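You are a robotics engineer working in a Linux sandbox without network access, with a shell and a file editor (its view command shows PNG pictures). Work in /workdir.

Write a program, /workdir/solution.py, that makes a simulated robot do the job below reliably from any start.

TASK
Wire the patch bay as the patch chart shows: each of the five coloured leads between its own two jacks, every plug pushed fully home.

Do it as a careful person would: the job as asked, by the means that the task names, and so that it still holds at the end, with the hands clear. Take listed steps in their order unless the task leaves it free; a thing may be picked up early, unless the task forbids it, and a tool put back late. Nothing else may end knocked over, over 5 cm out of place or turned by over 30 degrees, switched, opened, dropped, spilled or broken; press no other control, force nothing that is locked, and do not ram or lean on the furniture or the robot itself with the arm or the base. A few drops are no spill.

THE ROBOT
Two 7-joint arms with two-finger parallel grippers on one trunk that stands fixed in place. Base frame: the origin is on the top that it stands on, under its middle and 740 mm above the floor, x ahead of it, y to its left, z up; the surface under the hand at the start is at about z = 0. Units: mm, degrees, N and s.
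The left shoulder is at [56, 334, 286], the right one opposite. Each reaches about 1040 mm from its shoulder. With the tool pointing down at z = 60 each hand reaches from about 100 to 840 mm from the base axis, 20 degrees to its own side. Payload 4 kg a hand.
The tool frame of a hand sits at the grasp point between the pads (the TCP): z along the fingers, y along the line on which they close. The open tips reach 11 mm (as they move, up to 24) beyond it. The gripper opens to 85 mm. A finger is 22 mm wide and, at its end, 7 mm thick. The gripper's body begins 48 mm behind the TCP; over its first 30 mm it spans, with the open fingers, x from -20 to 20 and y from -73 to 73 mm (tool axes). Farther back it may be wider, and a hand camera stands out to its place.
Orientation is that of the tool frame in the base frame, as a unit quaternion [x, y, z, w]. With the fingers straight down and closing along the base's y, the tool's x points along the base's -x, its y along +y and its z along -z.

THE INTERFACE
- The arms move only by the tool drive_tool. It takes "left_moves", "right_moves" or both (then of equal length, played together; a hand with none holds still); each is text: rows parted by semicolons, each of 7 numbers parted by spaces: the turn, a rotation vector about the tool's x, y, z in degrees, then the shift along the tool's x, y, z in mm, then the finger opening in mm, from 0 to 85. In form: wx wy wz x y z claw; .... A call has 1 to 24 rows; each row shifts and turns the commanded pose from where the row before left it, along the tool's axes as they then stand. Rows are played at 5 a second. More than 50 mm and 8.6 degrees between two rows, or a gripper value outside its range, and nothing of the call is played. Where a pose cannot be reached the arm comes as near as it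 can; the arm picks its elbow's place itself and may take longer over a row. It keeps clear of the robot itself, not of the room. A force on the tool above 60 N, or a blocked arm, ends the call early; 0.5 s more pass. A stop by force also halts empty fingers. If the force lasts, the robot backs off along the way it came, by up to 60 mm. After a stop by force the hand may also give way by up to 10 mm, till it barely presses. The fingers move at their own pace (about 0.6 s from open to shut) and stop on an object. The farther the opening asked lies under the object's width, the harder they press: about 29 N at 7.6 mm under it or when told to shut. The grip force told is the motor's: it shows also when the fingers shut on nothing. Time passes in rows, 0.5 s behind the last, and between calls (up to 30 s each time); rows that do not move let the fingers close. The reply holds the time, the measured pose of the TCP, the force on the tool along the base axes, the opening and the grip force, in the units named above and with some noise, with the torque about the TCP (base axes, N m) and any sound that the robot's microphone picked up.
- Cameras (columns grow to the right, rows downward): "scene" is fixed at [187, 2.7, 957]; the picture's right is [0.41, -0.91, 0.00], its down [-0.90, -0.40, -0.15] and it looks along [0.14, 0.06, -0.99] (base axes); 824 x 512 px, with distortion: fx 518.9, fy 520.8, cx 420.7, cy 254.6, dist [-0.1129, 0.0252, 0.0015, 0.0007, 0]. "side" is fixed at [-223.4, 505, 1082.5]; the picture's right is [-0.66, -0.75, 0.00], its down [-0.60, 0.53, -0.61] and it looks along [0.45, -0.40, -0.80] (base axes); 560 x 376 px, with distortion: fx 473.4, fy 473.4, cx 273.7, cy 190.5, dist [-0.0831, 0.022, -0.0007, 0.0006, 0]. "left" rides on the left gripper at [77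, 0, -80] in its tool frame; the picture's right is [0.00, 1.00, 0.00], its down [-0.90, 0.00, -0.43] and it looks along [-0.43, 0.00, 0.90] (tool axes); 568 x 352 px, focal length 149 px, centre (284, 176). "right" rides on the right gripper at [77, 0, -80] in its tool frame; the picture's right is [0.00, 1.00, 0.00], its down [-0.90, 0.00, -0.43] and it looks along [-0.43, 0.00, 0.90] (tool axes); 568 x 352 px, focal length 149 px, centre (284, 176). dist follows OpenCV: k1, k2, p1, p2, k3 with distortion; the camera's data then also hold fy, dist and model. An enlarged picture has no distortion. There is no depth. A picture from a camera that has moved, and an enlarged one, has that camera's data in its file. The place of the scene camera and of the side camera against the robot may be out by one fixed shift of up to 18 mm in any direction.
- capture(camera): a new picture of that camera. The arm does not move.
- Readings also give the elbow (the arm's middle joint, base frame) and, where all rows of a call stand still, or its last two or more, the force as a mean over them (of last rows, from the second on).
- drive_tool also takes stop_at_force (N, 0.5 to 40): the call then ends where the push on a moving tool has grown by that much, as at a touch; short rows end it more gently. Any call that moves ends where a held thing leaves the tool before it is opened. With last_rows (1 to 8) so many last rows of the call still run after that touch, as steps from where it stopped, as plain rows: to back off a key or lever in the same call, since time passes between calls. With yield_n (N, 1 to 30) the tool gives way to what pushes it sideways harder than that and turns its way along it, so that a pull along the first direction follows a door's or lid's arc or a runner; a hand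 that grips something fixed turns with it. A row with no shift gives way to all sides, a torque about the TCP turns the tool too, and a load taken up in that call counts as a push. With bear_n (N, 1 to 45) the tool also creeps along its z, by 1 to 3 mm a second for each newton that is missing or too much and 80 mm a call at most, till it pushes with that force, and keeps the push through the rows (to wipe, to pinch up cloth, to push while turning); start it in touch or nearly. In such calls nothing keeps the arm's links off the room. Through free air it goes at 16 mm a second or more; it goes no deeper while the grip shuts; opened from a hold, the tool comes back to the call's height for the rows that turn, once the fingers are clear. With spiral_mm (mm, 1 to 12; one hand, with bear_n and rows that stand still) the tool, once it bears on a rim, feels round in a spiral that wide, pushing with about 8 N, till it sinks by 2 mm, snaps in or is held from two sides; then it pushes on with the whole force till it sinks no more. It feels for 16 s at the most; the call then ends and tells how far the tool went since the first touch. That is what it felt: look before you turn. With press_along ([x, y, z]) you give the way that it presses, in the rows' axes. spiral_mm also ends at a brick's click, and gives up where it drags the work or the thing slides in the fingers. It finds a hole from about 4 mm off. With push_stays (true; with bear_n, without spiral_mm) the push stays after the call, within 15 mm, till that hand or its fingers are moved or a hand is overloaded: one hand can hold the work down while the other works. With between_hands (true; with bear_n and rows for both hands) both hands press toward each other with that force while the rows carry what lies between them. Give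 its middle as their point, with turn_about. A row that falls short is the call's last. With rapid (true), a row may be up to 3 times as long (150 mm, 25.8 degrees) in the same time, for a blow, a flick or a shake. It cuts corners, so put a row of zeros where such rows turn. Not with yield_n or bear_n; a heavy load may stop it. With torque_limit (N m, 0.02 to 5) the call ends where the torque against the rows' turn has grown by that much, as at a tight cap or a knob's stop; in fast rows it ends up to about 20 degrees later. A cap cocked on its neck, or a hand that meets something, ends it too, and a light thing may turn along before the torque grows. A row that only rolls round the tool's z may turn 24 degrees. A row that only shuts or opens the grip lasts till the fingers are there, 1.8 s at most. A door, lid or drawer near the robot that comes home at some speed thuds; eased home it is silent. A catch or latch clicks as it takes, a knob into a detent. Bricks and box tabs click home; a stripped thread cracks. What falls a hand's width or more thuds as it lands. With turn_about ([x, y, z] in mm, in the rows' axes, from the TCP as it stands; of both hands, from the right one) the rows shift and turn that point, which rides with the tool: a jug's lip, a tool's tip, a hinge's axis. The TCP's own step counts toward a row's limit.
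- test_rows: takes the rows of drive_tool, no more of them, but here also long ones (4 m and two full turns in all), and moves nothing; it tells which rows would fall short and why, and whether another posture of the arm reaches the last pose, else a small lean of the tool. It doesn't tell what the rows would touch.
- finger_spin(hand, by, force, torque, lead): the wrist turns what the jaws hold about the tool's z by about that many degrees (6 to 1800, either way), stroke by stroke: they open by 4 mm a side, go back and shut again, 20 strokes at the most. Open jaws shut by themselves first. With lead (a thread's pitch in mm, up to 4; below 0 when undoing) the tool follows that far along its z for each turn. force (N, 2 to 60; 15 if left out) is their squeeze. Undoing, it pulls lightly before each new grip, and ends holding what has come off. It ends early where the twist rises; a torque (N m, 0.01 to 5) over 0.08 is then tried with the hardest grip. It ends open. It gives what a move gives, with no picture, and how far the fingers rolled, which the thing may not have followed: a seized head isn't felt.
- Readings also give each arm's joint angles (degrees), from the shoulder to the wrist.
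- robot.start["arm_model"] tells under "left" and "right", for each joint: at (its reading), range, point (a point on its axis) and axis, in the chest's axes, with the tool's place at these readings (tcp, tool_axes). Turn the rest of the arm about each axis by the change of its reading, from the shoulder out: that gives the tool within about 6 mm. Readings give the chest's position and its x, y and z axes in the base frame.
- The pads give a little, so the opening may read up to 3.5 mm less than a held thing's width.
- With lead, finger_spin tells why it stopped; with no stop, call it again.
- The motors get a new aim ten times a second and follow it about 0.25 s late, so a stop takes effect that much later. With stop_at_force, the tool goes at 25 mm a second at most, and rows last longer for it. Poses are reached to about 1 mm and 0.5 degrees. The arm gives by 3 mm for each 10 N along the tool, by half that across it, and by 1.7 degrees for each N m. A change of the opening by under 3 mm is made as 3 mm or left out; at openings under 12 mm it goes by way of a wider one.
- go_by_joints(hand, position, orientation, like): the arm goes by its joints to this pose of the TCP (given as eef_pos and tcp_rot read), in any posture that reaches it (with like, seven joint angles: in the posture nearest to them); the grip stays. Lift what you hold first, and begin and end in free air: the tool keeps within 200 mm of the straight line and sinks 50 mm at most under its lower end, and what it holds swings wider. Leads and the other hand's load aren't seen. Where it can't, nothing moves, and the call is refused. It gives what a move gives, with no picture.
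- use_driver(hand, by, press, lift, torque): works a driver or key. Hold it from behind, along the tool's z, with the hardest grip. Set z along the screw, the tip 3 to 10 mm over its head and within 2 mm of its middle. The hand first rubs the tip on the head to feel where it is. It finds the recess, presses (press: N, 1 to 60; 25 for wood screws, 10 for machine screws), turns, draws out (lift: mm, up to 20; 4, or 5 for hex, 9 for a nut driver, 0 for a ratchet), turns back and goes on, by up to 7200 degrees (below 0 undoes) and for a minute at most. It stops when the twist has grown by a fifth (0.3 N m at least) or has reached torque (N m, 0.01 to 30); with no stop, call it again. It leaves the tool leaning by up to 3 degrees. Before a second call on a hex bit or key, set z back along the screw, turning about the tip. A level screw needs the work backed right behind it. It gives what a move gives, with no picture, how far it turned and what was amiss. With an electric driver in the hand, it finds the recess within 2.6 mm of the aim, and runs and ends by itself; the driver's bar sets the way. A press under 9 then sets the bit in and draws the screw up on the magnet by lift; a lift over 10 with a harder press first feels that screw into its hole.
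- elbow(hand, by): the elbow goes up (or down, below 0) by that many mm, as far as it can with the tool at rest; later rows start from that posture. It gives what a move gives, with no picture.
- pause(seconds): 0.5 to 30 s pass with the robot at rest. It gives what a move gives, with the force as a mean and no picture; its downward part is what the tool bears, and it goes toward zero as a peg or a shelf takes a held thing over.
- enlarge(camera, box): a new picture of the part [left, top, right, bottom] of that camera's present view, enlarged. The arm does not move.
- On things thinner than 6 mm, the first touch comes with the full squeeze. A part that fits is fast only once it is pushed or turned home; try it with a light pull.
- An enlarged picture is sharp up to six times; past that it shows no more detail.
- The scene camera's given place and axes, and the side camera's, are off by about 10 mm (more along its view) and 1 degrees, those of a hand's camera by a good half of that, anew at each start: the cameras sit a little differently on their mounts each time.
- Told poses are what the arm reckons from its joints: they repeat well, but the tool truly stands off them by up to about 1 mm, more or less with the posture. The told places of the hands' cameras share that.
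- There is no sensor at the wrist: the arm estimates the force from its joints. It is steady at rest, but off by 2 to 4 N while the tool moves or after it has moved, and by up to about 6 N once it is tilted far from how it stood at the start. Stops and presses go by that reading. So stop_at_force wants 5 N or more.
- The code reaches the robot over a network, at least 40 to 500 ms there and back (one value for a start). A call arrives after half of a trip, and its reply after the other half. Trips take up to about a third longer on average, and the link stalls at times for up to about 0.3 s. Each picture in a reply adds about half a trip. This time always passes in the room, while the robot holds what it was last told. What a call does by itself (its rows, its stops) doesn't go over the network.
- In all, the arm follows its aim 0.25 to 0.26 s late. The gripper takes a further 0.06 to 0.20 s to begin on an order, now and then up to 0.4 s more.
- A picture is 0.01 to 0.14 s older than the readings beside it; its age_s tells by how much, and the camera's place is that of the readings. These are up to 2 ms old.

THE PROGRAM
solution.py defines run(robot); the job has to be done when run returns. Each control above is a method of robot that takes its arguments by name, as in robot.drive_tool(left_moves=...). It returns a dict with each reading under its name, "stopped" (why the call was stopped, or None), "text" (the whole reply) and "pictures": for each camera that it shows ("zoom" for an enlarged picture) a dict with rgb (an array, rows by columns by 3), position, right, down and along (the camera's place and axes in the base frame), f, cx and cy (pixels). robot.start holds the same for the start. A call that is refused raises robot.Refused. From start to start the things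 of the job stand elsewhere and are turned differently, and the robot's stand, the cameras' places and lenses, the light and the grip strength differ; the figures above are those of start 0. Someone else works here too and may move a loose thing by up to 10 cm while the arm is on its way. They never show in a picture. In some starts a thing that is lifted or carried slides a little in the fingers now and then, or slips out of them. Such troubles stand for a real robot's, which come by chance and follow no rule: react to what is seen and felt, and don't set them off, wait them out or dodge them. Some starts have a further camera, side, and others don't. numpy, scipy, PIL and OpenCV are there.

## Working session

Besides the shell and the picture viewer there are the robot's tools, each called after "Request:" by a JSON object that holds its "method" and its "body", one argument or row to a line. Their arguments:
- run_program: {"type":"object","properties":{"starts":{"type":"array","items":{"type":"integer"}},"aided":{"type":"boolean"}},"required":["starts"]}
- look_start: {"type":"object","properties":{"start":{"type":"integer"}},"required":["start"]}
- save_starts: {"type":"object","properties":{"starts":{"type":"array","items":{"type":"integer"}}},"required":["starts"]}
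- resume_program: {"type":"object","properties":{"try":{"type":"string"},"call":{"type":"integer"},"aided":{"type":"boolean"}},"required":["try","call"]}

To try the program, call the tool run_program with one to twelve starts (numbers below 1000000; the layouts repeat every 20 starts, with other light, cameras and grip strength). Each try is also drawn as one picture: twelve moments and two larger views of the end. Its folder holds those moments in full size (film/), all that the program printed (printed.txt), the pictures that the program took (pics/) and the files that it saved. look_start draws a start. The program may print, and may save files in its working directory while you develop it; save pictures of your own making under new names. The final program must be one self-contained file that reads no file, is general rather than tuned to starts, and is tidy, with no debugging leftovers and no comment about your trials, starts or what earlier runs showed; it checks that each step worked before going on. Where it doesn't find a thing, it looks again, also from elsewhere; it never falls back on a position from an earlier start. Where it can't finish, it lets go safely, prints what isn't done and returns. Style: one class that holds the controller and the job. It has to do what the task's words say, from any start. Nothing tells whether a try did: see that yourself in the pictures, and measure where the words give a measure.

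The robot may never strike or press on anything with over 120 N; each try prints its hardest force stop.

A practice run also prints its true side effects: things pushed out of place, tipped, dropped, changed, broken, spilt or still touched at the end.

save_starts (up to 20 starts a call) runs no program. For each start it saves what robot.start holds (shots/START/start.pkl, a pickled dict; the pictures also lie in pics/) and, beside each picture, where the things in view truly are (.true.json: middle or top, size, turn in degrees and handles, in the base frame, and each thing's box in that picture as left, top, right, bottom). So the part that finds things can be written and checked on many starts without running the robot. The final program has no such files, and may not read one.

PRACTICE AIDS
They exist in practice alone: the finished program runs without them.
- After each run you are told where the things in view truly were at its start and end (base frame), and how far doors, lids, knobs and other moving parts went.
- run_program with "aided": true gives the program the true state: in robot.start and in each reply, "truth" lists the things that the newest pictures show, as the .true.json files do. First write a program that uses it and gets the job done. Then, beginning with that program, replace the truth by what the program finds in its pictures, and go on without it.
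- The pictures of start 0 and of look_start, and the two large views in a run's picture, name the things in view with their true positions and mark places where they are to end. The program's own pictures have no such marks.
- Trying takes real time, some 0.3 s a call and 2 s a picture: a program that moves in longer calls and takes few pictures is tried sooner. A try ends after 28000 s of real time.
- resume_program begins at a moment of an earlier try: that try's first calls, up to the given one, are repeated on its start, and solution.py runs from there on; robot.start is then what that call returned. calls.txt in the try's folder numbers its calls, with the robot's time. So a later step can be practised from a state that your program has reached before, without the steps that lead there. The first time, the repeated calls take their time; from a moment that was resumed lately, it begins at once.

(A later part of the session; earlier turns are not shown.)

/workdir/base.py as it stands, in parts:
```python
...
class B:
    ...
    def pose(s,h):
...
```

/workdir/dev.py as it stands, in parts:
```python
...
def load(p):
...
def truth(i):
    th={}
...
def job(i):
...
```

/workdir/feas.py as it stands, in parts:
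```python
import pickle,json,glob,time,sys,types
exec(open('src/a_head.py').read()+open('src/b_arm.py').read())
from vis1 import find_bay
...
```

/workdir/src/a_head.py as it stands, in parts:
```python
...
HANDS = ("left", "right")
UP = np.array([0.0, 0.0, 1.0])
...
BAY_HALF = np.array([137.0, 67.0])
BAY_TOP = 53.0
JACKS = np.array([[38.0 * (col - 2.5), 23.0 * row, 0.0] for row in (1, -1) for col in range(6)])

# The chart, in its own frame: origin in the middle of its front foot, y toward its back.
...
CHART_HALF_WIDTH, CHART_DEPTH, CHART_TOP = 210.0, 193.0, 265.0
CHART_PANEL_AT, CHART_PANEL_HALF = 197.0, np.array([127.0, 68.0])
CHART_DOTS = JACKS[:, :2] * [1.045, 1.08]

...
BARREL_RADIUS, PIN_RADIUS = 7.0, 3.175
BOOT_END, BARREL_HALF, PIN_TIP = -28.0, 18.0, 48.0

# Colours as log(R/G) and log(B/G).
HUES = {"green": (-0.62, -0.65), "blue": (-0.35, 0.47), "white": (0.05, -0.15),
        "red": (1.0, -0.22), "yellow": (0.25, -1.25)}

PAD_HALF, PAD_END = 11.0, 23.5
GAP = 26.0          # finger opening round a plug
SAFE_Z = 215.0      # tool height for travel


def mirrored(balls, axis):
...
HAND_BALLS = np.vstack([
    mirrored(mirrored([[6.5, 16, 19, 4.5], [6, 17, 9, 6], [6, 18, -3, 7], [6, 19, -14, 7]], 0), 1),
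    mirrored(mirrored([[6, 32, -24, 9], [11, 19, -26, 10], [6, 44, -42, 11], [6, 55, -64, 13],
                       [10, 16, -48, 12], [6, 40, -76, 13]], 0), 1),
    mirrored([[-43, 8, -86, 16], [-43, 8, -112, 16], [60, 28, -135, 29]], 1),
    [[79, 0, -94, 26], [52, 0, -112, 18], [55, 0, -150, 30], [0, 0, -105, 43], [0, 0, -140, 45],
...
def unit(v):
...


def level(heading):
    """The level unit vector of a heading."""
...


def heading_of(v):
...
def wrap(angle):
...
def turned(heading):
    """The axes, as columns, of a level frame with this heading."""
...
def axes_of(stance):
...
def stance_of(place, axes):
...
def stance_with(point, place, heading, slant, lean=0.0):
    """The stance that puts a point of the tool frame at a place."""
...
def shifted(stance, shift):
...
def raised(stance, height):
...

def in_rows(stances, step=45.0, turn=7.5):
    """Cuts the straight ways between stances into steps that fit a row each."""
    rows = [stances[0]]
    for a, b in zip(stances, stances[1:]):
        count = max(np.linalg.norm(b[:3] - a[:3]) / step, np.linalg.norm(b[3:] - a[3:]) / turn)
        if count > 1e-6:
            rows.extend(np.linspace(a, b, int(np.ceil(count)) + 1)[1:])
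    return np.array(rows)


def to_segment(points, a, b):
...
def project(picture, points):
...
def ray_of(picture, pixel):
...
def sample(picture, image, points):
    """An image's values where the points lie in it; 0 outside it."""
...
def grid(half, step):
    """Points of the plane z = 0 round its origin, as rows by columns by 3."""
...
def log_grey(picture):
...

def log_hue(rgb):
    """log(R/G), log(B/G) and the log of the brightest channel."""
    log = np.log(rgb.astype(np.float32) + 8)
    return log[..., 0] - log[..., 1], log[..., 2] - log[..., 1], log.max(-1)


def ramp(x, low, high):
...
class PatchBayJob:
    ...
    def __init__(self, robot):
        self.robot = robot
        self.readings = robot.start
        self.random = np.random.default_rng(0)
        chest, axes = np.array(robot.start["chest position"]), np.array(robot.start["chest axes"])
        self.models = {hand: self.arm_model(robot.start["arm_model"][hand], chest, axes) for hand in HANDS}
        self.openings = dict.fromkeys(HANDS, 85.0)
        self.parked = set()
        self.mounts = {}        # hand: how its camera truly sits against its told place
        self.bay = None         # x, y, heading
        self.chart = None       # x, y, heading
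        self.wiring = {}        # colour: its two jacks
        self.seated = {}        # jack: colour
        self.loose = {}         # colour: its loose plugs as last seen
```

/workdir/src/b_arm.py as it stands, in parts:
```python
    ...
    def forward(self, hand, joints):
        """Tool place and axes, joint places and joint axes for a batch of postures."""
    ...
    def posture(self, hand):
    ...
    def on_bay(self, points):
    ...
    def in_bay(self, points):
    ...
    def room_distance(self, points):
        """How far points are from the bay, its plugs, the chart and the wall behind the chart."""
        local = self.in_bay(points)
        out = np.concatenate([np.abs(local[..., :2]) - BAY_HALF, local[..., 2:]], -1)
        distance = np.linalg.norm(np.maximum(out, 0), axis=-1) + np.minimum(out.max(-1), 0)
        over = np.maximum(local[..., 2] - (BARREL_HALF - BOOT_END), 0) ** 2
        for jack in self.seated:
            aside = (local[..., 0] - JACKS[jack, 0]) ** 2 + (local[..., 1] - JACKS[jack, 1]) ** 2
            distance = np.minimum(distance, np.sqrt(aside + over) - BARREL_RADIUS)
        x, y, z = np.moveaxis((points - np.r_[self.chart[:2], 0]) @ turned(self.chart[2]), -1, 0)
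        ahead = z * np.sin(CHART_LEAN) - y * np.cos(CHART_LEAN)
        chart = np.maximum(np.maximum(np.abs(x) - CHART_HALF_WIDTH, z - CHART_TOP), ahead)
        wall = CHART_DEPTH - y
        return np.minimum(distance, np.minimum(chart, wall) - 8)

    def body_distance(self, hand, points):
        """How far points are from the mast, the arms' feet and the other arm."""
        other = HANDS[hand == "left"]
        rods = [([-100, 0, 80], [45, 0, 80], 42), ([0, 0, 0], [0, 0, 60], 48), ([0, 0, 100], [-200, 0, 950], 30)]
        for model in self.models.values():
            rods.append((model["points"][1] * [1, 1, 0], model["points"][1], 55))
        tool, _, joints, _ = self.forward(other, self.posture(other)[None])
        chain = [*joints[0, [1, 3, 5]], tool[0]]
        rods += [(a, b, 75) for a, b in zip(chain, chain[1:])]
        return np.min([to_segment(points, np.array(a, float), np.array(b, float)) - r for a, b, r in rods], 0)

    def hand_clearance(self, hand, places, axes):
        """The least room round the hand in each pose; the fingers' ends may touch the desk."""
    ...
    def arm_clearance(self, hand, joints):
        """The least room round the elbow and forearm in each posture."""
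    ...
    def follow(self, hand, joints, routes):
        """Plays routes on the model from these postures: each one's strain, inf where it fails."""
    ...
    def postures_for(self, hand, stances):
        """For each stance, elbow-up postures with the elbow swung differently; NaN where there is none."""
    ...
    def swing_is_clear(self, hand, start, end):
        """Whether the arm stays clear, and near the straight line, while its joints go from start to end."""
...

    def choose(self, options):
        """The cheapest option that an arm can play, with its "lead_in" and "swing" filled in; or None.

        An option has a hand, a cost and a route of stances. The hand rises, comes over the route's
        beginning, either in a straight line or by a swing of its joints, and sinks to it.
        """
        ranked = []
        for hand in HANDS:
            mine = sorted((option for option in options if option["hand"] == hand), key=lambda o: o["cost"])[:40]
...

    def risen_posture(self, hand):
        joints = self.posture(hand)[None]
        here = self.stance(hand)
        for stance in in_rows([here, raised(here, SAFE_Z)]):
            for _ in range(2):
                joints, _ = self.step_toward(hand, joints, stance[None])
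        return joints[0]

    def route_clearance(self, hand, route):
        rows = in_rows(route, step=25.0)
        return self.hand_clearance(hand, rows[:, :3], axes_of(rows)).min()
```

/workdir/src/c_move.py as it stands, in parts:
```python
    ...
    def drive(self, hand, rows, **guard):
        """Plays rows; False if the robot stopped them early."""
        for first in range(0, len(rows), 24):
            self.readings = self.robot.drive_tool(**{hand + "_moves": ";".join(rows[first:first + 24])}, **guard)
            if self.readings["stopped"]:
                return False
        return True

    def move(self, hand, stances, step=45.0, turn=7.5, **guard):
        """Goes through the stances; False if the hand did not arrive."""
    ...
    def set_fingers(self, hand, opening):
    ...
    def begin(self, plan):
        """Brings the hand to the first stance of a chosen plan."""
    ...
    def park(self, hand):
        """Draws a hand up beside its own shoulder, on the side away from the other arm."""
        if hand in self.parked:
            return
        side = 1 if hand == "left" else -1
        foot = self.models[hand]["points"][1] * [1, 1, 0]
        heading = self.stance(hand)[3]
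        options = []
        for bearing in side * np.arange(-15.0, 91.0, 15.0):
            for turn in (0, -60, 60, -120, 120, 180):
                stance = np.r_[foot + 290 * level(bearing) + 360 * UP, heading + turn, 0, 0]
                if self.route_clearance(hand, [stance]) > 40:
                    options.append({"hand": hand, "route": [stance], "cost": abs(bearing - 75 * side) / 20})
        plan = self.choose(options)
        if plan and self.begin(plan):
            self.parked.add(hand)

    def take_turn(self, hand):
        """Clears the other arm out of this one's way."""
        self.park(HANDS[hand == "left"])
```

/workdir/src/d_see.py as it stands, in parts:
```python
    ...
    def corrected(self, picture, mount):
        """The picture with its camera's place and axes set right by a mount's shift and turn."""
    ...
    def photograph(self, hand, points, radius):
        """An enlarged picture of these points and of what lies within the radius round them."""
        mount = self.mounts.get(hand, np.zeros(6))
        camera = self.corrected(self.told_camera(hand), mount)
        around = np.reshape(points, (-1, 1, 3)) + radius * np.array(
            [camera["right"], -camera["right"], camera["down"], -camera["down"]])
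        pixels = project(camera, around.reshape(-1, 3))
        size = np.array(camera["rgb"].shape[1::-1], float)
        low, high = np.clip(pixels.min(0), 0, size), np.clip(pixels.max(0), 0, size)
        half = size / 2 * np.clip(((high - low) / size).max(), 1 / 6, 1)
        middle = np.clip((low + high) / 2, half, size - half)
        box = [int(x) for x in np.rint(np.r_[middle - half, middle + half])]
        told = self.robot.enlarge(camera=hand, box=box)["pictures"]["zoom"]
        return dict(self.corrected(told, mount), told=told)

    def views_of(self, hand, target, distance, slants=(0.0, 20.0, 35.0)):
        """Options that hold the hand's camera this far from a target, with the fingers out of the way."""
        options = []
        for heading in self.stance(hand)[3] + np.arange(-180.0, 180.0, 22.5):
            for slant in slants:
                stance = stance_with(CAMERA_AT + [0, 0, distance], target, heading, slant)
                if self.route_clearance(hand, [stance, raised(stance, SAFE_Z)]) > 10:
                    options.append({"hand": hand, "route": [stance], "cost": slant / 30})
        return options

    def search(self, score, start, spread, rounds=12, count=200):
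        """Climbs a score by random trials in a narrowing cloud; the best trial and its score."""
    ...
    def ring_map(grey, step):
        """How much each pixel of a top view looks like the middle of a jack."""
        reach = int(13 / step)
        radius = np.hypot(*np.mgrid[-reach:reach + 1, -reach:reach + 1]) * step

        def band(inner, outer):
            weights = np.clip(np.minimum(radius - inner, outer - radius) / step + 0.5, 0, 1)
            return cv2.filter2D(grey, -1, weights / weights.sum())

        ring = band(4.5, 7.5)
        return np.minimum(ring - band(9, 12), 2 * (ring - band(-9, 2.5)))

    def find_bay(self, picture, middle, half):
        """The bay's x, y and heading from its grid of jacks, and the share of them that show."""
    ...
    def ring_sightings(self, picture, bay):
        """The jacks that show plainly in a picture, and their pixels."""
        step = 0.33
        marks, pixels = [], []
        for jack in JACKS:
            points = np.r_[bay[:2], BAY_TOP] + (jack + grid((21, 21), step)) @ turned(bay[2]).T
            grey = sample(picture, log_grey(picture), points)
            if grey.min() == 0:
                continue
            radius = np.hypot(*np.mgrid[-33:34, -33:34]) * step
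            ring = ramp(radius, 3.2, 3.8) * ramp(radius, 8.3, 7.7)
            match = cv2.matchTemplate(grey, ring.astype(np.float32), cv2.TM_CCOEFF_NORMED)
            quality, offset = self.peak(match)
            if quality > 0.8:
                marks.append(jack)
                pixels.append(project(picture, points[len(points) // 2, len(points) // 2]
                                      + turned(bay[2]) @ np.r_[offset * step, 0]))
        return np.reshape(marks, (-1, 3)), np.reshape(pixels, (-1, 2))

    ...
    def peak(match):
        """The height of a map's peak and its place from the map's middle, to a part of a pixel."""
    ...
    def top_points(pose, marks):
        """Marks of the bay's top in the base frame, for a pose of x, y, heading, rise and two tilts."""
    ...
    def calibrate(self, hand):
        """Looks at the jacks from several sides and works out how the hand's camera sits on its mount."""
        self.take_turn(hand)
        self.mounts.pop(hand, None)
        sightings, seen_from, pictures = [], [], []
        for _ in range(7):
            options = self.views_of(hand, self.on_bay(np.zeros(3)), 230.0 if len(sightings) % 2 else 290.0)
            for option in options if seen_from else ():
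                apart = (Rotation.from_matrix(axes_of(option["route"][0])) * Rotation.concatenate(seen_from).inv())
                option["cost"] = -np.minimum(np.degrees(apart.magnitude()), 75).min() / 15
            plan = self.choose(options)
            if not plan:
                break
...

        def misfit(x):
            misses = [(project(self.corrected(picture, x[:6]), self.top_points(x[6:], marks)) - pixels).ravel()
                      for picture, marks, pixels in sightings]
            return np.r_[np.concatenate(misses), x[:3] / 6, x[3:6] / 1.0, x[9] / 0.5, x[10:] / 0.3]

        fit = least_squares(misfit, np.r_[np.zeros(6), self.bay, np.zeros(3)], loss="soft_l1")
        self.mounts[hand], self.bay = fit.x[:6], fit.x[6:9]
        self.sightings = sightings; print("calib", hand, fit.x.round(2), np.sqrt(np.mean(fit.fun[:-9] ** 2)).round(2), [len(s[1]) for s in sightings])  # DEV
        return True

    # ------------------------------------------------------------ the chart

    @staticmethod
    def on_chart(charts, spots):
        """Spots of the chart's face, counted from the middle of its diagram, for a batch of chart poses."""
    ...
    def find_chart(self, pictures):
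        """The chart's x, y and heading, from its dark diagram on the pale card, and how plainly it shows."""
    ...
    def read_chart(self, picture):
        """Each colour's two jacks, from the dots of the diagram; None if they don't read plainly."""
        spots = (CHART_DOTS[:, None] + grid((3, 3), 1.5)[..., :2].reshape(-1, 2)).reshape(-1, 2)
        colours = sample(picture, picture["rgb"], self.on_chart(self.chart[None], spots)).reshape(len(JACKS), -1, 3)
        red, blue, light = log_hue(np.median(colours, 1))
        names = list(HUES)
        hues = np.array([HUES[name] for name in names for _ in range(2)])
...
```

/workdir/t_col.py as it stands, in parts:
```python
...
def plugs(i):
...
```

```bash
cd /workdir && python - <<'E'
import re
s=open('src/a_head.py').read()
s=s.replace('''# Colours as log(R/G) and log(B/G).
HUES = {"green": (-0.62, -0.65), "blue": (-0.35, 0.47), "white": (0.05, -0.15),
        "red": (1.0, -0.22), "yellow": (0.25, -1.25)}
''','''# Colours as log(R/G) and log(B/G), counted from those of the bay's grey top.
HUES = {"green": (-0.66, -0.52), "blue": (-0.38, 0.58), "white": (0.01, -0.04),
        "red": (0.95, -0.1), "yellow": (0.2, -1.1)}
''')
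s=s.replace('GAP = 26.0 ','GAP = 23.0 ').replace("[[6.5, 16, 19, 4.5], [6, 17, 9, 6], [6, 18, -3, 7], [6, 19, -14, 7]]","[[6.5, 14.5, 19, 4.5], [6, 15.5, 9, 6], [6, 16.5, -3, 7], [6, 17.5, -14, 7]]")
s=s.replace("[[6, 32, -24, 9], [11, 19, -26, 10], [6, 44, -42, 11]","[[6, 30.5, -24, 9], [11, 18, -26, 10], [6, 43, -42, 11]")
s=s.replace('''def log_hue(rgb):
    """log(R/G), log(B/G) and the log of the brightest channel."""
    log = np.log(rgb.astype(np.float32) + 8)
    return log[..., 0] - log[..., 1], log[..., 2] - log[..., 1], log.max(-1)
''','''def log_hue(rgb, cast=(0.0, 0.0)):
    """log(R/G) and log(B/G) less a camera's cast, and the log of the brightest channel."""
    log = np.log(rgb.astype(np.float32) + 8)
    return log[..., 0] - log[..., 1] - cast[0], log[..., 2] - log[..., 1] - cast[1], log.max(-1)


def fine_detail(grey, blur):
    """What is left of a top view without its shading and glare; 0 where it shows nothing."""
    seen = cv2.erode((grey > 0).astype(np.float32), np.ones((5, 5)))
    smooth = cv2.GaussianBlur(grey * seen, (0, 0), blur) / (cv2.GaussianBlur(seen, (0, 0), blur) + 1e-6)
    return np.tanh((grey - smooth) / 0.25) * seen


def pin_way(plugs):
    """The way that the pin points, for plugs given as x, y, z, heading and rise."""
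    rise = np.radians(plugs[..., 4:5])
    return level(plugs[..., 3]) * np.cos(rise) + UP * np.sin(rise)
''')
s=s.replace('''        self.parked = set()
''','''        self.parked = set()
        self.active = None      # the hand at work
        self.casts = {}         # hand: its camera's colour cast
        self.print_map = None   # the fine detail of the bay's top
''')
open('src/a_head.py','w').write(s)

s=open('src/b_arm.py').read()
s=s.replace('''        tool, _, joints, _ = self.forward(other, self.posture(other)[None])
        chain = [*joints[0, [1, 3, 5]], tool[0]]
        rods += [(a, b, 75) for a, b in zip(chain, chain[1:])]
''','''        if other != self.active:
            tool, _, joints, _ = self.forward(other, self.posture(other)[None])
            chain = [*joints[0, [1, 3, 5]], tool[0]]
            rods += [(a, b, 75) for a, b in zip(chain, chain[1:])]
''').replace("the arms' feet and the other arm.","the arms' feet and the other arm, unless that is yet to be parked.")
open('src/b_arm.py','w').write(s)

s=open('src/c_move.py').read()
s=s.replace('''        self.park(HANDS[hand == "left"])
''','''        self.park(HANDS[hand == "left"])
        self.active = hand
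''').replace("foot + 290 * level(bearing) + 360 * UP","foot + 260 * level(bearing) + 400 * UP")
open('src/c_move.py','w').write(s)

s=open('src/d_see.py').read()
s=s.replace('''        return np.minimum(ring - band(9, 12), 2 * (ring - band(-9, 2.5)))
''','''        seen = cv2.erode((grey > 0).astype(np.float32), np.ones(radius.shape))
        return np.minimum(ring - band(9, 12), 2 * (ring - band(-9, 2.5))) * seen
''')
s=s.replace("if quality > 0.8:","if quality > 0.7:")
s=s.replace('''            ring = ramp(radius, 3.2, 3.8) * ramp(radius, 8.3, 7.7)
''','''            ring = ramp(radius, 2.7, 4.3) * ramp(radius, 8.8, 7.2)
''')
s=s.replace("sightings, seen_from, pictures = [], [], []","sightings, seen_from = [], []")
s=s.replace('''        return dict(self.corrected(told, mount), told=told)
''','''        return dict(self.corrected(told, mount), cast=self.casts.get(hand))
''')
a=s.index('        self.sightings = sightings; print'); b=s.index('        return True\n',a)
s=s[:a]+'''        pictures = [self.corrected(picture, fit.x[:6]) for picture, _, _ in sightings]
        self.learn_top(hand, pictures, self.top_points(fit.x[6:], grid(BAY_HALF - [14, 3], MAP_STEP)))
'''+s[b:]
s=s.replace('''    # ------------------------------------------------------------ the chart
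''','''    def learn_top(self, hand, pictures, points):
        """Notes the camera's cast on the bay's grey top and, the first time, the print on that top."""
        colours = np.vstack([sample(picture, picture["rgb"], points[::8, ::8]).reshape(-1, 3) for picture in pictures])
        self.casts[hand] = np.median(log_hue(colours[colours.max(1) > 0])[:2], 1)
        if self.print_map is None:
            details = [fine_detail(sample(picture, log_grey(picture), points), 4 / MAP_STEP) for picture in pictures]
            self.print_map = np.mean(details, 0).astype(np.float32)

    def match_top(self, picture, bay, reach, shrink, window=np.s_[:, :]):
        """How well the print on the bay's top fits a picture near a pose, and the shift that fits best."""
        step = MAP_STEP * shrink
        known = cv2.GaussianBlur(self.print_map, (0, 0), shrink / 2)[window][::shrink, ::shrink]
        corner = grid(BAY_HALF - [14, 3], MAP_STEP)[window][0, 0]
        border = int(reach / step)
        rows, cols = np.mgrid[-border:known.shape[0] + border, -border:known.shape[1] + border] * step
        points = self.top_points(np.r_[bay, 0, 0, 0], corner + np.stack([cols, rows, 0 * rows], -1))
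        grey = cv2.GaussianBlur(log_grey(picture), (0, 0), shrink / 3)
        seen = fine_detail(sample(picture, grey, points), 4 / step)
        quality, offset = self.peak(cv2.matchTemplate(seen, known, cv2.TM_CCOEFF_NORMED))
        return quality, (turned(bay[2]) @ np.r_[offset * step, 0])

    def track_bay(self, picture):
        """Brings the bay's pose up to date from a picture; False if it doesn't show there."""
        for reach, turns in ((12, np.arange(-2.0, 2.1, 1.0)), (130, np.arange(-45.0, 45.1, 1.5))):
            poses = self.bay + np.outer(turns, UP)
            qualities, shifts = zip(*(self.match_top(picture, pose, reach, 3) for pose in poses))
            best = int(np.argmax(qualities))
            self.last_quality = qualities[best]
            if qualities[best] > 0.25 and 0 < best < len(poses) - 1:
                low, high, next_high = qualities[best - 1:best + 2]
                turn = (turns[1] - turns[0]) * (next_high - low) / (4 * high - 2 * low - 2 * next_high)
                self.bay = poses[best] + shifts[best] + turn * UP
                return True
        return False

    def jack_place(self, picture, jack):
        """Where a jack is, from the print and the rings near it."""
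        col, row = np.rint((JACKS[jack, :2] + BAY_HALF - [14, 3]) / MAP_STEP).astype(int)
        reach = int(42 / MAP_STEP)
        window = np.s_[max(row - reach, 0):row + reach, max(col - reach, 0):col + reach]
        quality, shift = self.match_top(picture, self.bay, 4, 1, window)
        self.last_quality = (self.last_quality, quality, shift)
        return self.on_bay(JACKS[jack]) + (shift if quality > 0.25 else 0)

    # ------------------------------------------------------------ the chart
''')
s=s.replace("red, blue, light = log_hue(np.median(colours, 1))","red, blue, light = log_hue(np.median(colours, 1), picture[\"cast\"])")
s=re.sub(r'        print\("chart cost".*\n','',s)
open('src/d_see.py','w').write(s)
s=open('src/a_head.py').read()
s=s.replace("BAY_TOP = 53.0\n","BAY_TOP = 53.0\nMAP_STEP = 0.5\n")
open('src/a_head.py','w').write(s)
E
cat > src/e_plugs.py <<'E'

    # ------------------------------------------------------------ the plugs

    @staticmethod
    def tint_map(picture, colour):
        """For each pixel, how much it has a lead's colour and how dark it is."""
        red, blue, light = log_hue(cv2.GaussianBlur(picture["rgb"], (0, 0), 0.7), picture["cast"])
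        usual = np.percentile(light, 60)
        hue = np.array(HUES[colour])
        if colour == "white":
            tint = ramp(np.hypot(red - hue[0], blue - hue[1]), 0.24, 0.1) * ramp(light, usual - 0.45, usual - 0.1)
        else:
            along = (red * hue[0] + blue * hue[1]) / np.hypot(*hue)
            tint = ramp(along / np.hypot(*hue), 0.4, 0.68) * ramp(along / (np.hypot(red, blue) + 1e-6), 0.8, 0.92)
        return np.dstack([tint, ramp(light, usual - 0.25, usual - 0.8)]).astype(np.float32)

    @staticmethod
    def plug_score(picture, tints, plugs):
        """How well each of a batch of plug poses fits a picture: about 1 for a true one, 0 for none."""
        middle, axis = plugs[:, :3], pin_way(plugs)
        sight = unit(middle - picture["position"])
        across = unit(np.cross(axis, sight) + 1e-9)
        away, lengthwise = np.cross(across, axis), np.cross(sight, across)
        facing = np.sign(np.sum(axis * sight, 1))[:, None]
        frame = np.stack([axis, across, -facing * away, lengthwise], 1)

        def outline(margins):
            sides = [(t, s * (BARREL_RADIUS + m), 0, 0) for t in (-15, -9, -3, 3, 9, 15) for s in (-1, 1) for m in margins]
            ends = [(t * BARREL_HALF, s * 5.0, t * 4.9, t * m) for t in (-1, 1) for s in (-1, 1) for m in margins]
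            return sides + 2 * ends

        def mean_at(spots):
            return sample(picture, tints, middle[:, None] + np.array(spots, float) @ frame).mean(1)

        inside, outside = mean_at(outline((-0.6, -2.0, -5.0))), mean_at(outline((0.6, 2.0, 4.5)))
        boot, pin = (mean_at([(t * end, 0, 0, 0) for t in (21, 23, 25)]) for end in (-1, 1))
        return inside[:, 0] - outside[:, 0] + 0.2 * (boot[:, 1] - pin[:, 1])

    def floor_under(self, points):
        return BAY_TOP * np.all(np.abs(self.in_bay(points)[..., :2]) < BAY_HALF, -1)

    def barrel_rays(self, picture, tints):
        """Rays from the camera to the blobs of a colour that are as thick as a barrel."""
        barrel = picture["f"] * 2 * BARREL_RADIUS / picture["position"][2]
        blobs = cv2.GaussianBlur(tints[..., 0], (0, 0), barrel / 2.2) - cv2.GaussianBlur(tints[..., 0], (0, 0), 2 * barrel)
        size = int(1.5 * barrel) | 1
        rows, cols = np.nonzero((blobs == cv2.dilate(blobs, np.ones((size, size)))) & (blobs > 0.27))
        best = np.argsort(-blobs[rows, cols])[:12]
        rays = ray_of(picture, np.column_stack([cols[best], rows[best]]))
        return rays[rays[:, 2] < -0.2]

    def find_plugs(self, pictures, colour):
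        """The plugs of a colour that a pair of pictures shows, each with its score, the plainest first."""
        tints = [self.tint_map(picture, colour) for picture in pictures]

        def score(plugs):
            fits = [self.plug_score(picture, tint, plugs) for picture, tint in zip(pictures, tints)]
            ends = plugs[:, None, :3] + pin_way(plugs)[:, None] * np.array([-BARREL_HALF, BARREL_HALF, 45.0])[:, None]
            sunk = np.maximum([6.0, 6.0, -28.0] + self.floor_under(ends) - ends[..., 2], 0).max(1)
            return (np.mean(fits, 0) + np.min(fits, 0)) / 2 - 0.02 * sunk

        heights, headings, rises = (x.ravel() for x in np.meshgrid(
            np.r_[7.0, 14:130:8], np.arange(0, 360, 20.0), [0, -30, 30, -60, 60, -85]))
        found = []
        for picture, tint in zip(pictures, tints):
            for ray in self.barrel_rays(picture, tint):
                origin = picture["position"]
                if any(np.linalg.norm(np.cross(plug[:3] - origin, ray)) < 12 for plug, _ in found):
                    continue
                trials = np.column_stack([origin + np.outer((heights - origin[2]) / ray[2], ray), headings, rises])
                scores = score(trials) - 0.001 * np.abs(rises)
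                if scores.max() < 0.3:
                    continue
                plug, _ = self.search(score, trials[np.argmax(scores)], [3, 3, 3, 8, 10], rounds=6, count=120)
                fits = [self.search(score, start, [1, 1, 1.5, 3, 6], rounds=8, count=120)
                        for start in (plug, plug * [1, 1, 1, 1, -1] + [0, 0, 0, 180, 0])]
                plug, fit = max(fits, key=lambda pair: pair[1])
                if fit > 0.45 and self.chart_distance(plug[:3]) > 0 and all(
                        np.linalg.norm(plug[:3] - other[:3]) > 11 for other, _ in found):
                    found.append((plug, fit))
        return sorted(found, key=lambda pair: -pair[1])
E
python - <<'E'
s=open('/workdir/src/b_arm.py').read()
s=s.replace('''        x, y, z = np.moveaxis((points - np.r_[self.chart[:2], 0])''','''        return np.minimum(distance, self.chart_distance(points) - 8)

    def chart_distance(self, points):
        """How far points are from the chart and from the wall behind it."""
        x, y, z = np.moveaxis((points - np.r_[self.chart[:2], 0])''').replace('''        wall = CHART_DEPTH - y
        return np.minimum(distance, np.minimum(chart, wall) - 8)''','''        return np.minimum(chart, CHART_DEPTH - y)''')
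open('/workdir/src/b_arm.py','w').write(s)
s=open('/workdir/src/e_plugs.py').read()
s=s.replace("self.chart_distance(plug[:3]) > 0","self.chart_distance(plug[:3]) > 5")
open('/workdir/src/e_plugs.py','w').write(s)
E
cat > t_find.py <<'E'
from dev import *
from t_col import plugs
for i in range(4):
    L=pickle.load(open(f'runs/008_start{i}/log.pkl','rb')); J=job(i); J.bay=L['bay']; J.chart=L['chart']
    for h in HANDS:
        if h not in L['mounts']: continue
        J.print_map=None
        J.learn_top(h,[J.corrected(p,L['mounts'][h]) for p in L[h]],J.on_bay(grid(BAY_HALF - [14, 3], MAP_STEP)))
        pics=[dict(p,cast=J.casts[h]) for p in L[h+'_over']]; t0=time.time(); print(i,h,J.casts[h])
        for k in HUES:
            for p,f in J.find_plugs(pics,k):
                kk,c,a=min(plugs(i),key=lambda t:np.linalg.norm(t[1]-p[:3]))
                print('  ',k,kk,round(f,2),p[:3]-c,round(wrap(p[3]-heading_of(a)),1),round(p[4],1))
        print('   t',time.time()-t0)
        for p in pics:
            J.bay=L['bay']+[0,0,0]; t0=time.time(); print('   track',J.track_bay(p),J.bay-L['bay'],J.last_quality,time.time()-t0,end=' ')
            J.bay=L['bay']+[60,-50,20]; t0=time.time(); print(J.track_bay(p),J.bay-L['bay'],J.last_quality,time.time()-t0)
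        J.bay=L['bay']
E
python t_find.py
```

```text
0 left [ 0.02 -0.13]
   green green 0.79 [-4.69  0.42 -2.19] 2.4 -12.9
   green green 0.78 [-5.42  0.55 -0.81] 0.9 -0.7
   green green 0.56 [ 96.69 129.8   42.5 ] -148.3 45.6
   white white 0.95 [-1.63  1.38 -0.78] 0.5 -0.6
   white white 0.94 [-0.75  2.31 -0.24] 1.3 -2.4
   red red 1.04 [ 0.32 -1.38  0.03] -2.7 -3.3
   red red 1.03 [ 0.64 -3.14  2.45] 3.0 11.1
   red red 0.48 [45.26  0.36  1.25] -178.6 -6.1
   t 5.381465673446655
   track True [-3.64  3.18  0.  ] 0.5682993531227112 0.10755705833435059 True [-3.56  3.25  0.1 ] 0.5819815993309021 2.2736005783081055
   track True [-1.33  3.75 -0.01] 0.7373249530792236 0.08911991119384766 True [-1.09  3.82  0.02] 0.7152391672134399 1.8881778717041016
0 right [ 0.03 -0.12]
   green green 0.94 [-0.3  -1.17 -3.24] 0.1 0.4
   green green 0.91 [-0.13 -1.57 -2.07] -0.1 0.2
   blue blue 0.88 [ 1.62  2.42 -1.03] 0.2 0.1
   blue blue 0.86 [ 1.71  1.74 -1.01] 0.6 0.1
   white white 0.62 [ 1.09 -3.92 -0.82] 3.1 -0.1
   white green 0.54 [ 76.43 160.43  10.44] 130.5 -11.1
   yellow yellow 0.91 [ 3.54 -1.51  0.09] -1.0 -2.3
   yellow yellow 0.91 [ 3.27 -0.72 -0.92] -0.3 0.2
   yellow yellow 0.49 [36.59 29.55 -0.88] -179.9 -0.1
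   yellow yellow 0.46 [37.   27.39  5.96] 175.7 22.7
   yellow yellow 0.46 [57.72 67.96 62.73] -6.0 35.6
   t 4.325017929077148
   track True [ 1.01 -2.65 -0.04] 0.8041821718215942 0.0927736759185791 True [ 1.05 -2.57 -0.04] 0.7817756533622742 2.513683795928955
   track True [-0.96 -4.22 -0.08] 0.7537542581558228 0.10081839561462402 True [-0.86 -4.19  0.03] 0.7510389089584351 2.5459635257720947
1 left [ 0.08 -0.1 ]
   green green 0.59 [183.67  97.62  44.31] -100.7 53.2
   white white 1.0 [-1.18 -0.98 -1.1 ] -1.2 -0.0
   white white 0.99 [-1.69 -1.7  -1.03] -0.1 0.0
   white white 0.5 [  84.99 -182.25  116.27] 68.2 58.6
   red red 0.94 [ 0.96 -2.78 -1.18] 1.2 0.1
   red red 0.94 [ 1.26 -2.17 -1.09] 0.1 -0.0
   t 4.360667705535889
   track True [2.98 3.31 0.08] 0.5334644913673401 0.09829926490783691 True [ -37.91 -121.81  -12.75] 0.5855171084403992 2.164564371109009
   track True [1.11 4.69 0.17] 0.37467482686042786 0.09034228324890137 True [ -42.88 -107.56   -8.5 ] 0.41402310132980347 2.236039400100708
1 right [ 0.13 -0.16]
   green green 0.93 [-2.79  5.42  6.75] -2.5 8.3
   blue blue 0.8 [ 5.61  0.38 -1.1 ] 2.7 -0.0
   blue blue 0.79 [ 3.4  -0.47 -0.92] 2.5 0.1
   white white 0.57 [-4.42  3.2  -0.94] -0.4 0.5
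   white white 0.57 [-5.2   2.76  0.3 ] 0.5 4.5
   white green 0.49 [-63.58 142.72  69.97] -31.6 -95.4
   red red 0.96 [-4.71  3.04 -2.17] 0.9 -0.1
   red red 0.57 [ -9.57 -16.31   7.62] -24.8 -27.6
   red white 0.54 [-8.74 41.34 16.88] 114.5 36.7
   yellow yellow 0.91 [ 2.42  0.41 -0.92] 0.4 -0.1
   yellow yellow 0.91 [ 1.63  1.09 -0.89] -0.3 -0.1
   t 4.530772686004639
   track True [-1.79 -0.47 -0.21] 0.6967523694038391 0.06364917755126953 True [-1.73 -0.58 -0.19] 0.6246309280395508 1.8509020805358887
   track True [-4.51 -0.41 -0.15] 0.6584890484809875 0.09828019142150879 True [-4.47 -0.48 -0.19] 0.5860266089439392 2.490598201751709
2 right [ 0.06 -0.13]
   green green 0.92 [-6.16 -1.61 -0.18] 1.4 1.2
   green green 0.89 [-4.2  -2.17 -0.62] 1.0 1.0
   green green 0.57 [-10.52   2.64  53.62] -5.8 55.2
   blue blue 0.85 [-1.75  1.43 -2.4 ] 0.9 -0.2
   blue blue 0.84 [-3.33  0.96 -3.83] 0.4 -0.0
   blue blue 0.46 [-6.85 15.95 97.69] 165.2 -7.7
   white white 0.85 [ 0.48 -4.48 -2.95] -1.6 -0.0
   white white 0.85 [-0.01 -4.16 -1.8 ] -1.9 0.0
   white yellow 0.6 [60.91 46.88 43.49] 79.2 -88.1
   white green 0.56 [100.03 -28.18   1.28] -176.7 -4.5
   white yellow 0.53 [93.33 14.58 49.6 ] 159.0 -86.7
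   red red 0.92 [-0.91 -6.57 -2.9 ] -2.0 -0.2
   red red 0.84 [-2.55 -9.03 -0.82] -5.5 -0.5
   yellow yellow 0.91 [-0.8   0.19 -0.93] 0.3 -0.4
   yellow yellow 0.89 [-1.42 -0.69 -1.54] -0.1 -0.0
   t 5.6679277420043945
   track True [-0.61 -2.85 -0.08] 0.7908505797386169 0.05080723762512207 True [-0.58 -2.71  0.11] 0.7707676291465759 1.568056583404541
   track True [-3.31 -5.45 -0.05] 0.8146916627883911 0.07396411895751953 True [-3.34 -5.36 -0.01] 0.7491025328636169 2.012320041656494
3 left [ 0.02 -0.13]
   green green 0.75 [-3.14  2.42 -1.23] 0.8 0.3
   green green 0.72 [-1.34  2.6  -1.07] -0.9 0.1
   white white 1.0 [ 0.71  0.72 -1.14] -0.0 -0.1
   white white 0.99 [ 1.93 -0.13 -0.87] -0.5 -0.1
   red red 1.05 [ 1.17 -1.1  -0.6 ] 1.1 1.7
   red red 1.03 [ 1.41 -0.06 -0.39] 0.1 1.9
   t 3.43717622756958
   track True [-3.32  5.4  -0.12] 0.6285911202430725 0.07497787475585938 True [-3.15  5.47  0.08] 0.6176809072494507 2.054497480392456
   track True [0.17 5.18 0.06] 0.7218364477157593 0.07757782936096191 True [0.36 5.23 0.05] 0.7313538789749146 1.7330846786499023
3 right [ 0.04 -0.08]
   green green 0.9 [-1.37 -2.97 -1.72] -2.1 0.2
   green green 0.87 [ 0.09 -2.99 -0.88] -3.1 0.4
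   blue blue 0.84 [ 0.26  1.97 -0.95] 1.5 -0.0
   blue blue 0.83 [-0.64  0.66 -0.83] 2.0 -0.5
   white yellow 0.52 [18.55 83.73 70.24] 117.4 64.2
   white green 0.52 [-96.24 -39.8   79.36] 1.9 63.6
   white yellow 0.5 [-23.63  71.06  85.13] 12.3 -47.4
   white yellow 0.48 [-27.27 104.67  85.02] 5.9 -47.9
   yellow yellow 0.97 [-1.16 -0.17 -1.08] 0.1 -0.1
   yellow yellow 0.95 [-0.82  0.   -0.98] -0.2 -0.2
   t 4.221822023391724
   track True [ 2.89 -3.04 -0.21] 0.6622468829154968 0.06560611724853516 True [ 2.76 -3.03 -0.01] 0.6547543406486511 1.1928236484527588
   track True [ 0.73 -5.08 -0.13] 0.6864919662475586 0.04310011863708496 True [ 0.86 -5.13 -0.28] 0.647121012210846 1.1139321327209473
```

```bash
cd /workdir && cat > t_cal.py <<'E'
from dev import *
sets=[]
for i in range(4):
    L=pickle.load(open(f'runs/008_start{i}/log.pkl','rb')); J=job(i)
    for h in HANDS:
        if h not in L['mounts']: continue
        S=[]
        for p in L[h]+[q['told'] for q in L[h+'_over']]:
            bay,sh=J.find_bay(p,L['bay'][:2],(20,20)); m,px=J.ring_sightings(p,bay)
            if len(m)>3: S.append((p,m,px))
        sets.append((i,h,L['bay'],S))
def res1(x,S,g,fs=1):
    return np.r_[np.concatenate([(project(dict(J.corrected(p,x[:6]),f=p['f']*fs),J.top_points(x[6:12],m*[g[0],g[1],1]))-px).ravel() for p,m,px in S]),x[:3]/10,x[3:6]/2,x[9]/1,x[10:12]/.5]
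for i,h,b,S in sets:
    print(i,h,[len(s[1]) for s in S])
    for name,f,n in (('plain',lambda x:res1(x,S,(1,1)),0),('grid',lambda x:res1(x,S,1+x[12:]/100),2),('f',lambda x:res1(x,S,(1,1),1+x[12]/100),1),('both',lambda x:res1(x,S,1+x[12:14]/100,1+x[14]/100),3)):
        r=least_squares(f,np.r_[np.zeros(6),b,np.zeros(3+n)],loss='soft_l1'); print('  ',name,r.x,np.sqrt(np.mean(r.fun[:-9]**2)).round(2))
E
python t_cal.py
```

```text
0 left [12, 12, 12, 12, 8, 9]
   plain [  1.5    0.97  -7.23  -0.4    0.59  -0.37 299.62  33.92 -90.93   1.26   0.03  -0.91] 0.58
   grid [  2.28   7.33 -10.83   0.49   0.46  -0.44 299.84  33.52 -90.9    0.52  -0.03  -0.21   2.64   4.  ] 0.16
   f [  1.7    0.92  -5.79  -0.41   0.55  -0.38 299.67  33.91 -90.94   1.16   0.04  -0.9   -0.6 ] 0.58
   both [  2.42   7.3   -9.93   0.48   0.44  -0.45 299.88  33.52 -90.9    0.46  -0.01  -0.22   2.66   3.99  -0.38] 0.16
0 right [12, 11, 12, 11, 12, 12]
   plain [ -1.56  -7.94   1.74  -0.91  -0.35   0.02 301.97  33.51 -90.84   0.09  -0.07   0.39] 0.71
   grid [ -3.5   -3.16  -3.23  -0.37   0.08   0.12 301.92  33.73 -90.74   0.01  -0.08  -0.22   2.7    4.29] 0.13
   f [ -1.83  -8.13   2.53  -0.96  -0.29   0.02 301.97  33.51 -90.81   0.1   -0.08   0.44  -0.39] 0.71
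   both [ -3.5   -3.16  -3.24  -0.37   0.08   0.12 301.92  33.73 -90.74   0.01  -0.08  -0.23   2.7    4.29   0.  ] 0.13
1 left [12, 10, 12, 12, 4]
   plain [  -2.02   -0.56    6.38    0.81    0.4    -0.2   374.75  253.   -130.48   -0.39   -0.03   -0.19] 0.82
   grid [  -1.9     0.06   -1.08    0.26    0.42   -0.33  374.72  252.95 -130.32    0.03    0.01    0.05    2.43    3.99] 0.11
   f [  -1.9     0.31    3.89    1.02    0.35   -0.18  374.78  253.03 -130.49   -0.3    -0.01   -0.28    1.28] 0.81
   both [  -1.91   -0.04   -0.83    0.23    0.43   -0.33  374.72  252.95 -130.31    0.03    0.      0.06    2.45    3.99   -0.15] 0.11
1 right [12, 12, 12, 10, 12, 12]
   plain [   0.82   -2.2     6.04    0.15   -0.78   -0.34  375.59  254.09 -130.01   -1.4     0.07    0.42] 0.7
   grid [  -1.57   -0.29    1.28    0.1    -0.31   -0.11  375.66  254.28 -130.06   -1.54    0.04    0.13    2.06    3.72] 0.25
   f [   0.7    -2.35    6.41    0.11   -0.76   -0.33  375.58  254.09 -130.01   -1.39    0.06    0.4    -0.2 ] 0.7
   both [  -1.13    0.3    -0.36    0.24   -0.4    -0.12  375.68  254.28 -130.07   -1.56    0.07    0.2     2.09    3.83    0.8 ] 0.24
2 right [10, 10, 8, 10, 10]
   plain [   6.55   -1.45    1.63    0.11   -1.1    -0.72  398.34  298.26 -133.67   -0.01   -0.      0.86] 0.65
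   grid [   2.8     2.96   -4.57    0.4    -0.36   -0.51  399.09  299.57 -133.53   -0.05   -0.02   -0.02    2.71    4.45] 0.08
   f [   5.23   -2.25    4.2    -0.09   -0.83   -0.7   398.25  298.34 -133.59    0.02   -0.03    0.86   -1.32] 0.63
   both [   2.65    2.82   -4.15    0.38   -0.33   -0.51  399.08  299.58 -133.52   -0.05   -0.03   -0.02    2.69    4.42   -0.19] 0.08
3 left [10, 10, 12, 9, 8, 9]
   plain [  7.78  -0.7    7.54  -1.19   0.18   0.22 239.05  43.39 -82.88   0.02  -0.06  -0.6 ] 0.81
   grid [  9.19   6.56   3.25  -0.18  -0.04   0.11 239.32  43.01 -82.8    0.05  -0.06   0.07   2.94   4.53] 0.28
   f [  7.94  -0.76   9.36  -1.22   0.15   0.22 239.12  43.35 -82.92   0.03  -0.05  -0.57  -0.89] 0.81
   both [  9.27   6.49   4.06  -0.21  -0.06   0.11 239.35  43.   -82.82   0.05  -0.05   0.06   2.94   4.51  -0.39] 0.27
3 right [12, 11, 12, 12, 9, 9]
   plain [  1.85  -3.37  -1.7    0.08   0.13  -0.38 237.97  42.09 -82.82  -0.45   0.04   0.96] 0.74
   grid [  2.33   3.74  -5.93   1.07   0.1   -0.48 237.97  42.49 -82.72  -0.77  -0.02   0.09   2.96   4.66] 0.17
   f [  1.73  -3.48   0.18   0.08   0.17  -0.39 237.96  42.06 -82.79  -0.68   0.09   1.01  -0.73] 0.73
   both [  2.27   3.59  -5.01   1.06   0.11  -0.48 237.96  42.47 -82.71  -0.91  -0.01   0.11   2.93   4.64  -0.33] 0.16
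```

```bash
cd /workdir && df -h . | tail -1 && python - <<'E'
s=open('src/a_head.py').read()
s=s.replace("[[38.0 * (col - 2.5), 23.0 * row, 0.0]","[[39.0 * (col - 2.5), 24.0 * row, 0.0]").replace("JACKS[:, :2] * [1.045, 1.08]","JACKS[:, :2] * 1.025")
s=s.replace('''SAFE_Z = 215.0      # tool height for travel
''','''SAFE_Z = 215.0      # tool height for travel
CARRY_TIP = 82.0    # a carried pin's height over the bay
''')
s=s.replace('''def fine_detail(''','''def hold_way(hold):
    """The way that the pin points in the tool frame; a hold is the barrel's x and z there and its angle."""
    angle = np.radians(hold[..., 2])
    return np.stack([np.sin(angle), np.zeros_like(angle), np.cos(angle)], -1)


def held_point(hold, along=0.0):
    """A point of a held plug's axis in the tool frame."""
    return np.stack([hold[..., 0], np.zeros_like(hold[..., 0]), hold[..., 1]], -1) + along * hold_way(hold)


def fine_detail(''')
open('src/a_head.py','w').write(s)

s=open('src/d_see.py').read()
s=s.replace('''        quality, offset = self.peak(cv2.matchTemplate(seen, known, cv2.TM_CCOEFF_NORMED))
''','''        energy = cv2.matchTemplate(seen * seen, np.ones_like(known), cv2.TM_CCORR)
        own = np.sum(known * known)
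        quality, offset = self.peak(cv2.matchTemplate(seen, known, cv2.TM_CCORR) / np.sqrt(own * np.maximum(energy, own)))
''')
s=s.replace('''    def views_of(self, hand, target, distance, slants=(0.0, 20.0, 35.0)):
        """Options that hold the hand's camera this far from a target, with the fingers out of the way."""
''','''    def views_of(self, hand, target, distance, slants=(0.0, 20.0, 35.0), sweep=0.0):
        """Options that hold the hand's camera this far from a target and then sweep it sideways."""
''').replace('''                if self.route_clearance(hand, [stance, raised(stance, SAFE_Z)]) > 10:
                    options.append({"hand": hand, "route": [stance], "cost": slant / 30})
''','''                route = side_steps(stance, sweep)
                if self.route_clearance(hand, route) > 10:
                    options.append({"hand": hand, "route": route, "cost": slant / 30})
''')
open('src/d_see.py','w').write(s)
s=open('src/a_head.py').read()
s=s.replace('''def in_rows(''','''def side_steps(stance, sweep):
    """Two stances for a pair of pictures, to the left and right of one."""
    return [shifted(stance, axes_of(stance)[:, 1] * sweep * side) for side in (-0.5, 0.5)]


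def in_rows(''')
open('src/a_head.py','w').write(s)

s=open('src/b_arm.py').read()
a=s.index('    def choose(self'); b=s.index('    def risen_posture')
s=s[:a]+'''    def reachable(self, hand, stances):
        """Which of these stances the arm can take with its elbow and forearm clear."""
        if not len(stances):
            return np.zeros(0, bool)
        postures = self.postures_for(hand, np.array(stances))
        room = self.arm_clearance(hand, np.nan_to_num(postures).reshape(-1, 7)).reshape(len(stances), -1)
        return np.any((room > 0) & np.isfinite(postures[..., 0]), 1)

    def choose(self, options):
        """The cheapest option that its arm can play, with its "lead_in" and "swing" filled in; or None.

        An option has a hand, a cost and a route of stances. The hand rises, comes over the route's
        beginning, either in a straight line or by a swing of its joints, and sinks to it.
        """
        options = sorted(options, key=lambda option: option["cost"])
        for first in range(0, min(len(options), 200), 40):
            ranked = [plan for hand in HANDS for plan in self.ways_into(
                hand, [option for option in options[first:first + 40] if option["hand"] == hand])]
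            for plan in sorted(ranked, key=lambda plan: plan["cost"]):
                hand = plan["hand"]
                if plan["swing"] is None or self.swing_is_clear(hand, self.risen_posture(hand), plan["swing"]):
                    return plan
        return None

    def ways_into(self, hand, options):
        """A plan for each way in which the arm can come to an option's route and play it."""
        options = [option for option in options if self.route_clearance(hand, option["route"]) >= 0]
        if not options:
            return []
        here, posture = self.stance(hand), self.posture(hand)
        tops = np.array([raised(option["route"][0], SAFE_Z) for option in options])
        trials = []
        for option, top, postures in zip(options, tops, self.postures_for(hand, tops)):
            for laps in (-360, 0, 360):
                start = np.r_[here[:3], top[3] + wrap(here[3] - top[3]) + laps, here[4:]]
                lead_in = [start, raised(start, SAFE_Z), top]
                rows = in_rows(lead_in)[1:]
                if abs(start[3] - top[3]) < 300 and (not len(rows) or self.route_clearance(hand, rows) >= 0):
                    trials.append((dict(option, lead_in=lead_in, swing=None), posture, len(rows) / 50))
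            trials += [(dict(option, lead_in=[top], swing=joints), joints, 0.4 + np.abs(joints - posture).max() / 4)
                       for joints in postures if np.isfinite(joints).all()]
        if not trials:
            return []
        strains = self.follow(hand, np.array([joints for _, joints, _ in trials]),
                              [in_rows([*plan["lead_in"], *plan["route"]]) for plan, _, _ in trials])
        return [dict(plan, cost=plan["cost"] + effort + strain)
                for (plan, _, effort), strain in zip(trials, strains) if np.isfinite(strain)]

'''+s[b:]
s=s.replace("rows = in_rows(route, step=25.0)","rows = in_rows(route, step=45.01, turn=7.51)")
open('src/b_arm.py','w').write(s)

s=open('src/c_move.py').read()
s=s.replace('''            if self.readings["stopped"]:
''','''            self.snapped |= "snap" in self.readings["text"]
            if self.readings["stopped"]:
''')
open('src/c_move.py','w').write(s)
s=open('src/a_head.py').read()
s=s.replace('''        self.active = None ''','''        self.snapped = False    # whether a plug was heard to snap home
        self.active = None ''').replace('''        self.loose = {} ''','''        self.desk = []          # points known to lie on the desk
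        self.loose = {colour: [] for colour in HUES} ''')
open('src/a_head.py','w').write(s)
E
cat >> src/e_plugs.py <<'E'

    def open_jacks(self, colour):
        return [jack for jack in self.wiring[colour] if jack not in self.seated]

    def loose_plugs(self, pictures, colour):
        """The plugs of a colour that show plainly in a pair of pictures and are not seated."""
        homes = [self.on_bay(JACKS[jack]) + UP * BARREL_HALF for jack in self.wiring[colour] if jack in self.seated]
        plugs = [plug for plug, fit in self.find_plugs(pictures, colour)
                 if fit > 0.66 and all(np.linalg.norm(plug[:3] - home) > 14 for home in homes)]
        for plug in plugs:
            rest = self.floor_under(plug[:3]) + BARREL_RADIUS
            if plug[2] < rest + 2.5 and abs(plug[4]) < 6:
                plug[2], plug[4] = rest, 0.0
        return plugs[:len(self.open_jacks(colour))]

    def take_pair(self, hand, route, target, radius):
        """Pictures of a target from each of two stances, or None if the hand doesn't get there."""
        pictures = []
        for stance in route:
            if not self.move(hand, [stance]):
                return None
            pictures.append(self.photograph(hand, target, radius))
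        return pictures

    def note_plugs(self, pictures, colours):
        """Brings what is known of the loose plugs of these colours up to date from a pair of pictures."""
        def in_view(plug):
            pixels = np.array([project(picture, plug[:3]) / picture["rgb"].shape[1::-1] for picture in pictures])
            return np.all((pixels > 0.08) & (pixels < 0.92))

        for colour in colours:
            seen = self.loose_plugs(pictures, colour)
            unseen = [old for old in self.loose[colour]
                      if not in_view(old) and all(np.linalg.norm(old[:3] - new[:3]) > 15 for new in seen)]
            self.loose[colour] = (seen + unseen)[:len(self.open_jacks(colour))]
            self.desk += [plug[:2] for plug in seen if plug[2] < 10]

    def survey(self, target, radius=190.0, distance=360.0):
        """Looks down on a spot of the desk and notes the bay and the loose plugs; False if no hand can."""
        for hand in (self.active, HANDS[self.active == "left"]):
            if hand != self.active and not (self.choose(self.views_of(hand, target, distance)) and self.use(hand)):
                break
            plan = self.choose(self.views_of(hand, target, distance, sweep=90.0))
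            pictures = plan and self.begin(plan) and self.take_pair(hand, plan["route"], target, radius)
            if pictures:
                self.track_bay(pictures[1])
                self.note_plugs(pictures, [colour for colour in self.wiring if self.open_jacks(colour)])
                return True
        return False

    def search_desk(self, colours, near, enough=2):
        """Surveys spot after spot, beginning near a place, until the loose plugs of these colours are known."""
        spots = self.on_bay(np.array([[x, y, -BAY_TOP] for x, y in (
            (225, -40), (-225, -40), (40, 130), (0, -150), (0, 0), (-190, 110), (230, 110), (-180, -170), (180, -170),
            (380, -30), (-380, -30), (0, -280))], float))
        order = np.arange(len(spots)) * 1000.0 if near is None else np.linalg.norm(spots - near, axis=1)
        for spot in spots[np.argsort(order)]:
            if all(len(self.loose[colour]) >= min(enough, len(self.open_jacks(colour))) for colour in colours):
                return
            self.survey(spot)

    def measure_hold(self, hand, colour, hold):
        """How the plug sits in the fingers now, or None if it doesn't show there."""
        place, axes = self.tool(hand)
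        picture = self.photograph(hand, place + np.array([held_point(hold, t) for t in (-26, 46)]) @ axes.T, 14.0)
        tints = self.tint_map(picture, colour)

        def score(holds):
            way = hold_way(holds) @ axes.T
            plugs = np.column_stack([place + held_point(holds) @ axes.T, heading_of(way), np.degrees(np.arcsin(way[:, 2]))])
            return self.plug_score(picture, tints, plugs)

        found, fit = self.search(score, hold, [3, 3, 6])
        self.last_hold = (found, fit)
        return hold if fit > 0.5 else None
E
cat > src/f_plan.py <<'E'

    # ------------------------------------------------------------ grasps

    @staticmethod
    def hold_for(angle, depth, ahead):
        """The hold with the plug's axis this deep in the pads and its barrel this far ahead of the contact."""
        way = hold_way(np.array([0.0, 0.0, angle]))[::2]
        down = np.sign(angle) * np.array([-way[1], way[0]])
        line = (abs(down[0]) * PAD_HALF + down[1] * PAD_END - depth) * down + np.outer(np.arange(-40, 40, 0.1), way)
        on_pad = line[(np.abs(line[:, 0]) <= PAD_HALF) & (line[:, 1] <= PAD_END)]
        return np.r_[on_pad.mean(0) + ahead * way, angle]

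    @staticmethod
    def grasp_stance(plug, hold, roll):
        """The stance that takes a plug in a hold, rolled about the plug's axis from right above it."""
        way, held = pin_way(plug), hold_way(hold)
        across = np.cross(UP, level(plug[3]))
        down = np.cos(np.radians(roll)) * np.cross(across, way) + np.sin(np.radians(roll)) * across
        held_down = np.sign(hold[2]) * np.array([-held[2], 0, held[0]])
        axes = np.column_stack([way, down, np.cross(way, down)]) @ np.array([held, held_down, np.cross(held, held_down)])
        return stance_of(plug[:3] - axes @ held_point(hold), axes)

    def grasps(self, hand, plug, angles, ahead, least_depth):
        """The grasps of a plug that have room, each as deep as the surface under the plug allows."""
        tips = np.array([[x, y, PAD_END] for x in (-PAD_HALF, PAD_HALF) for y in (-GAP / 2 - 7, GAP / 2 + 7)])
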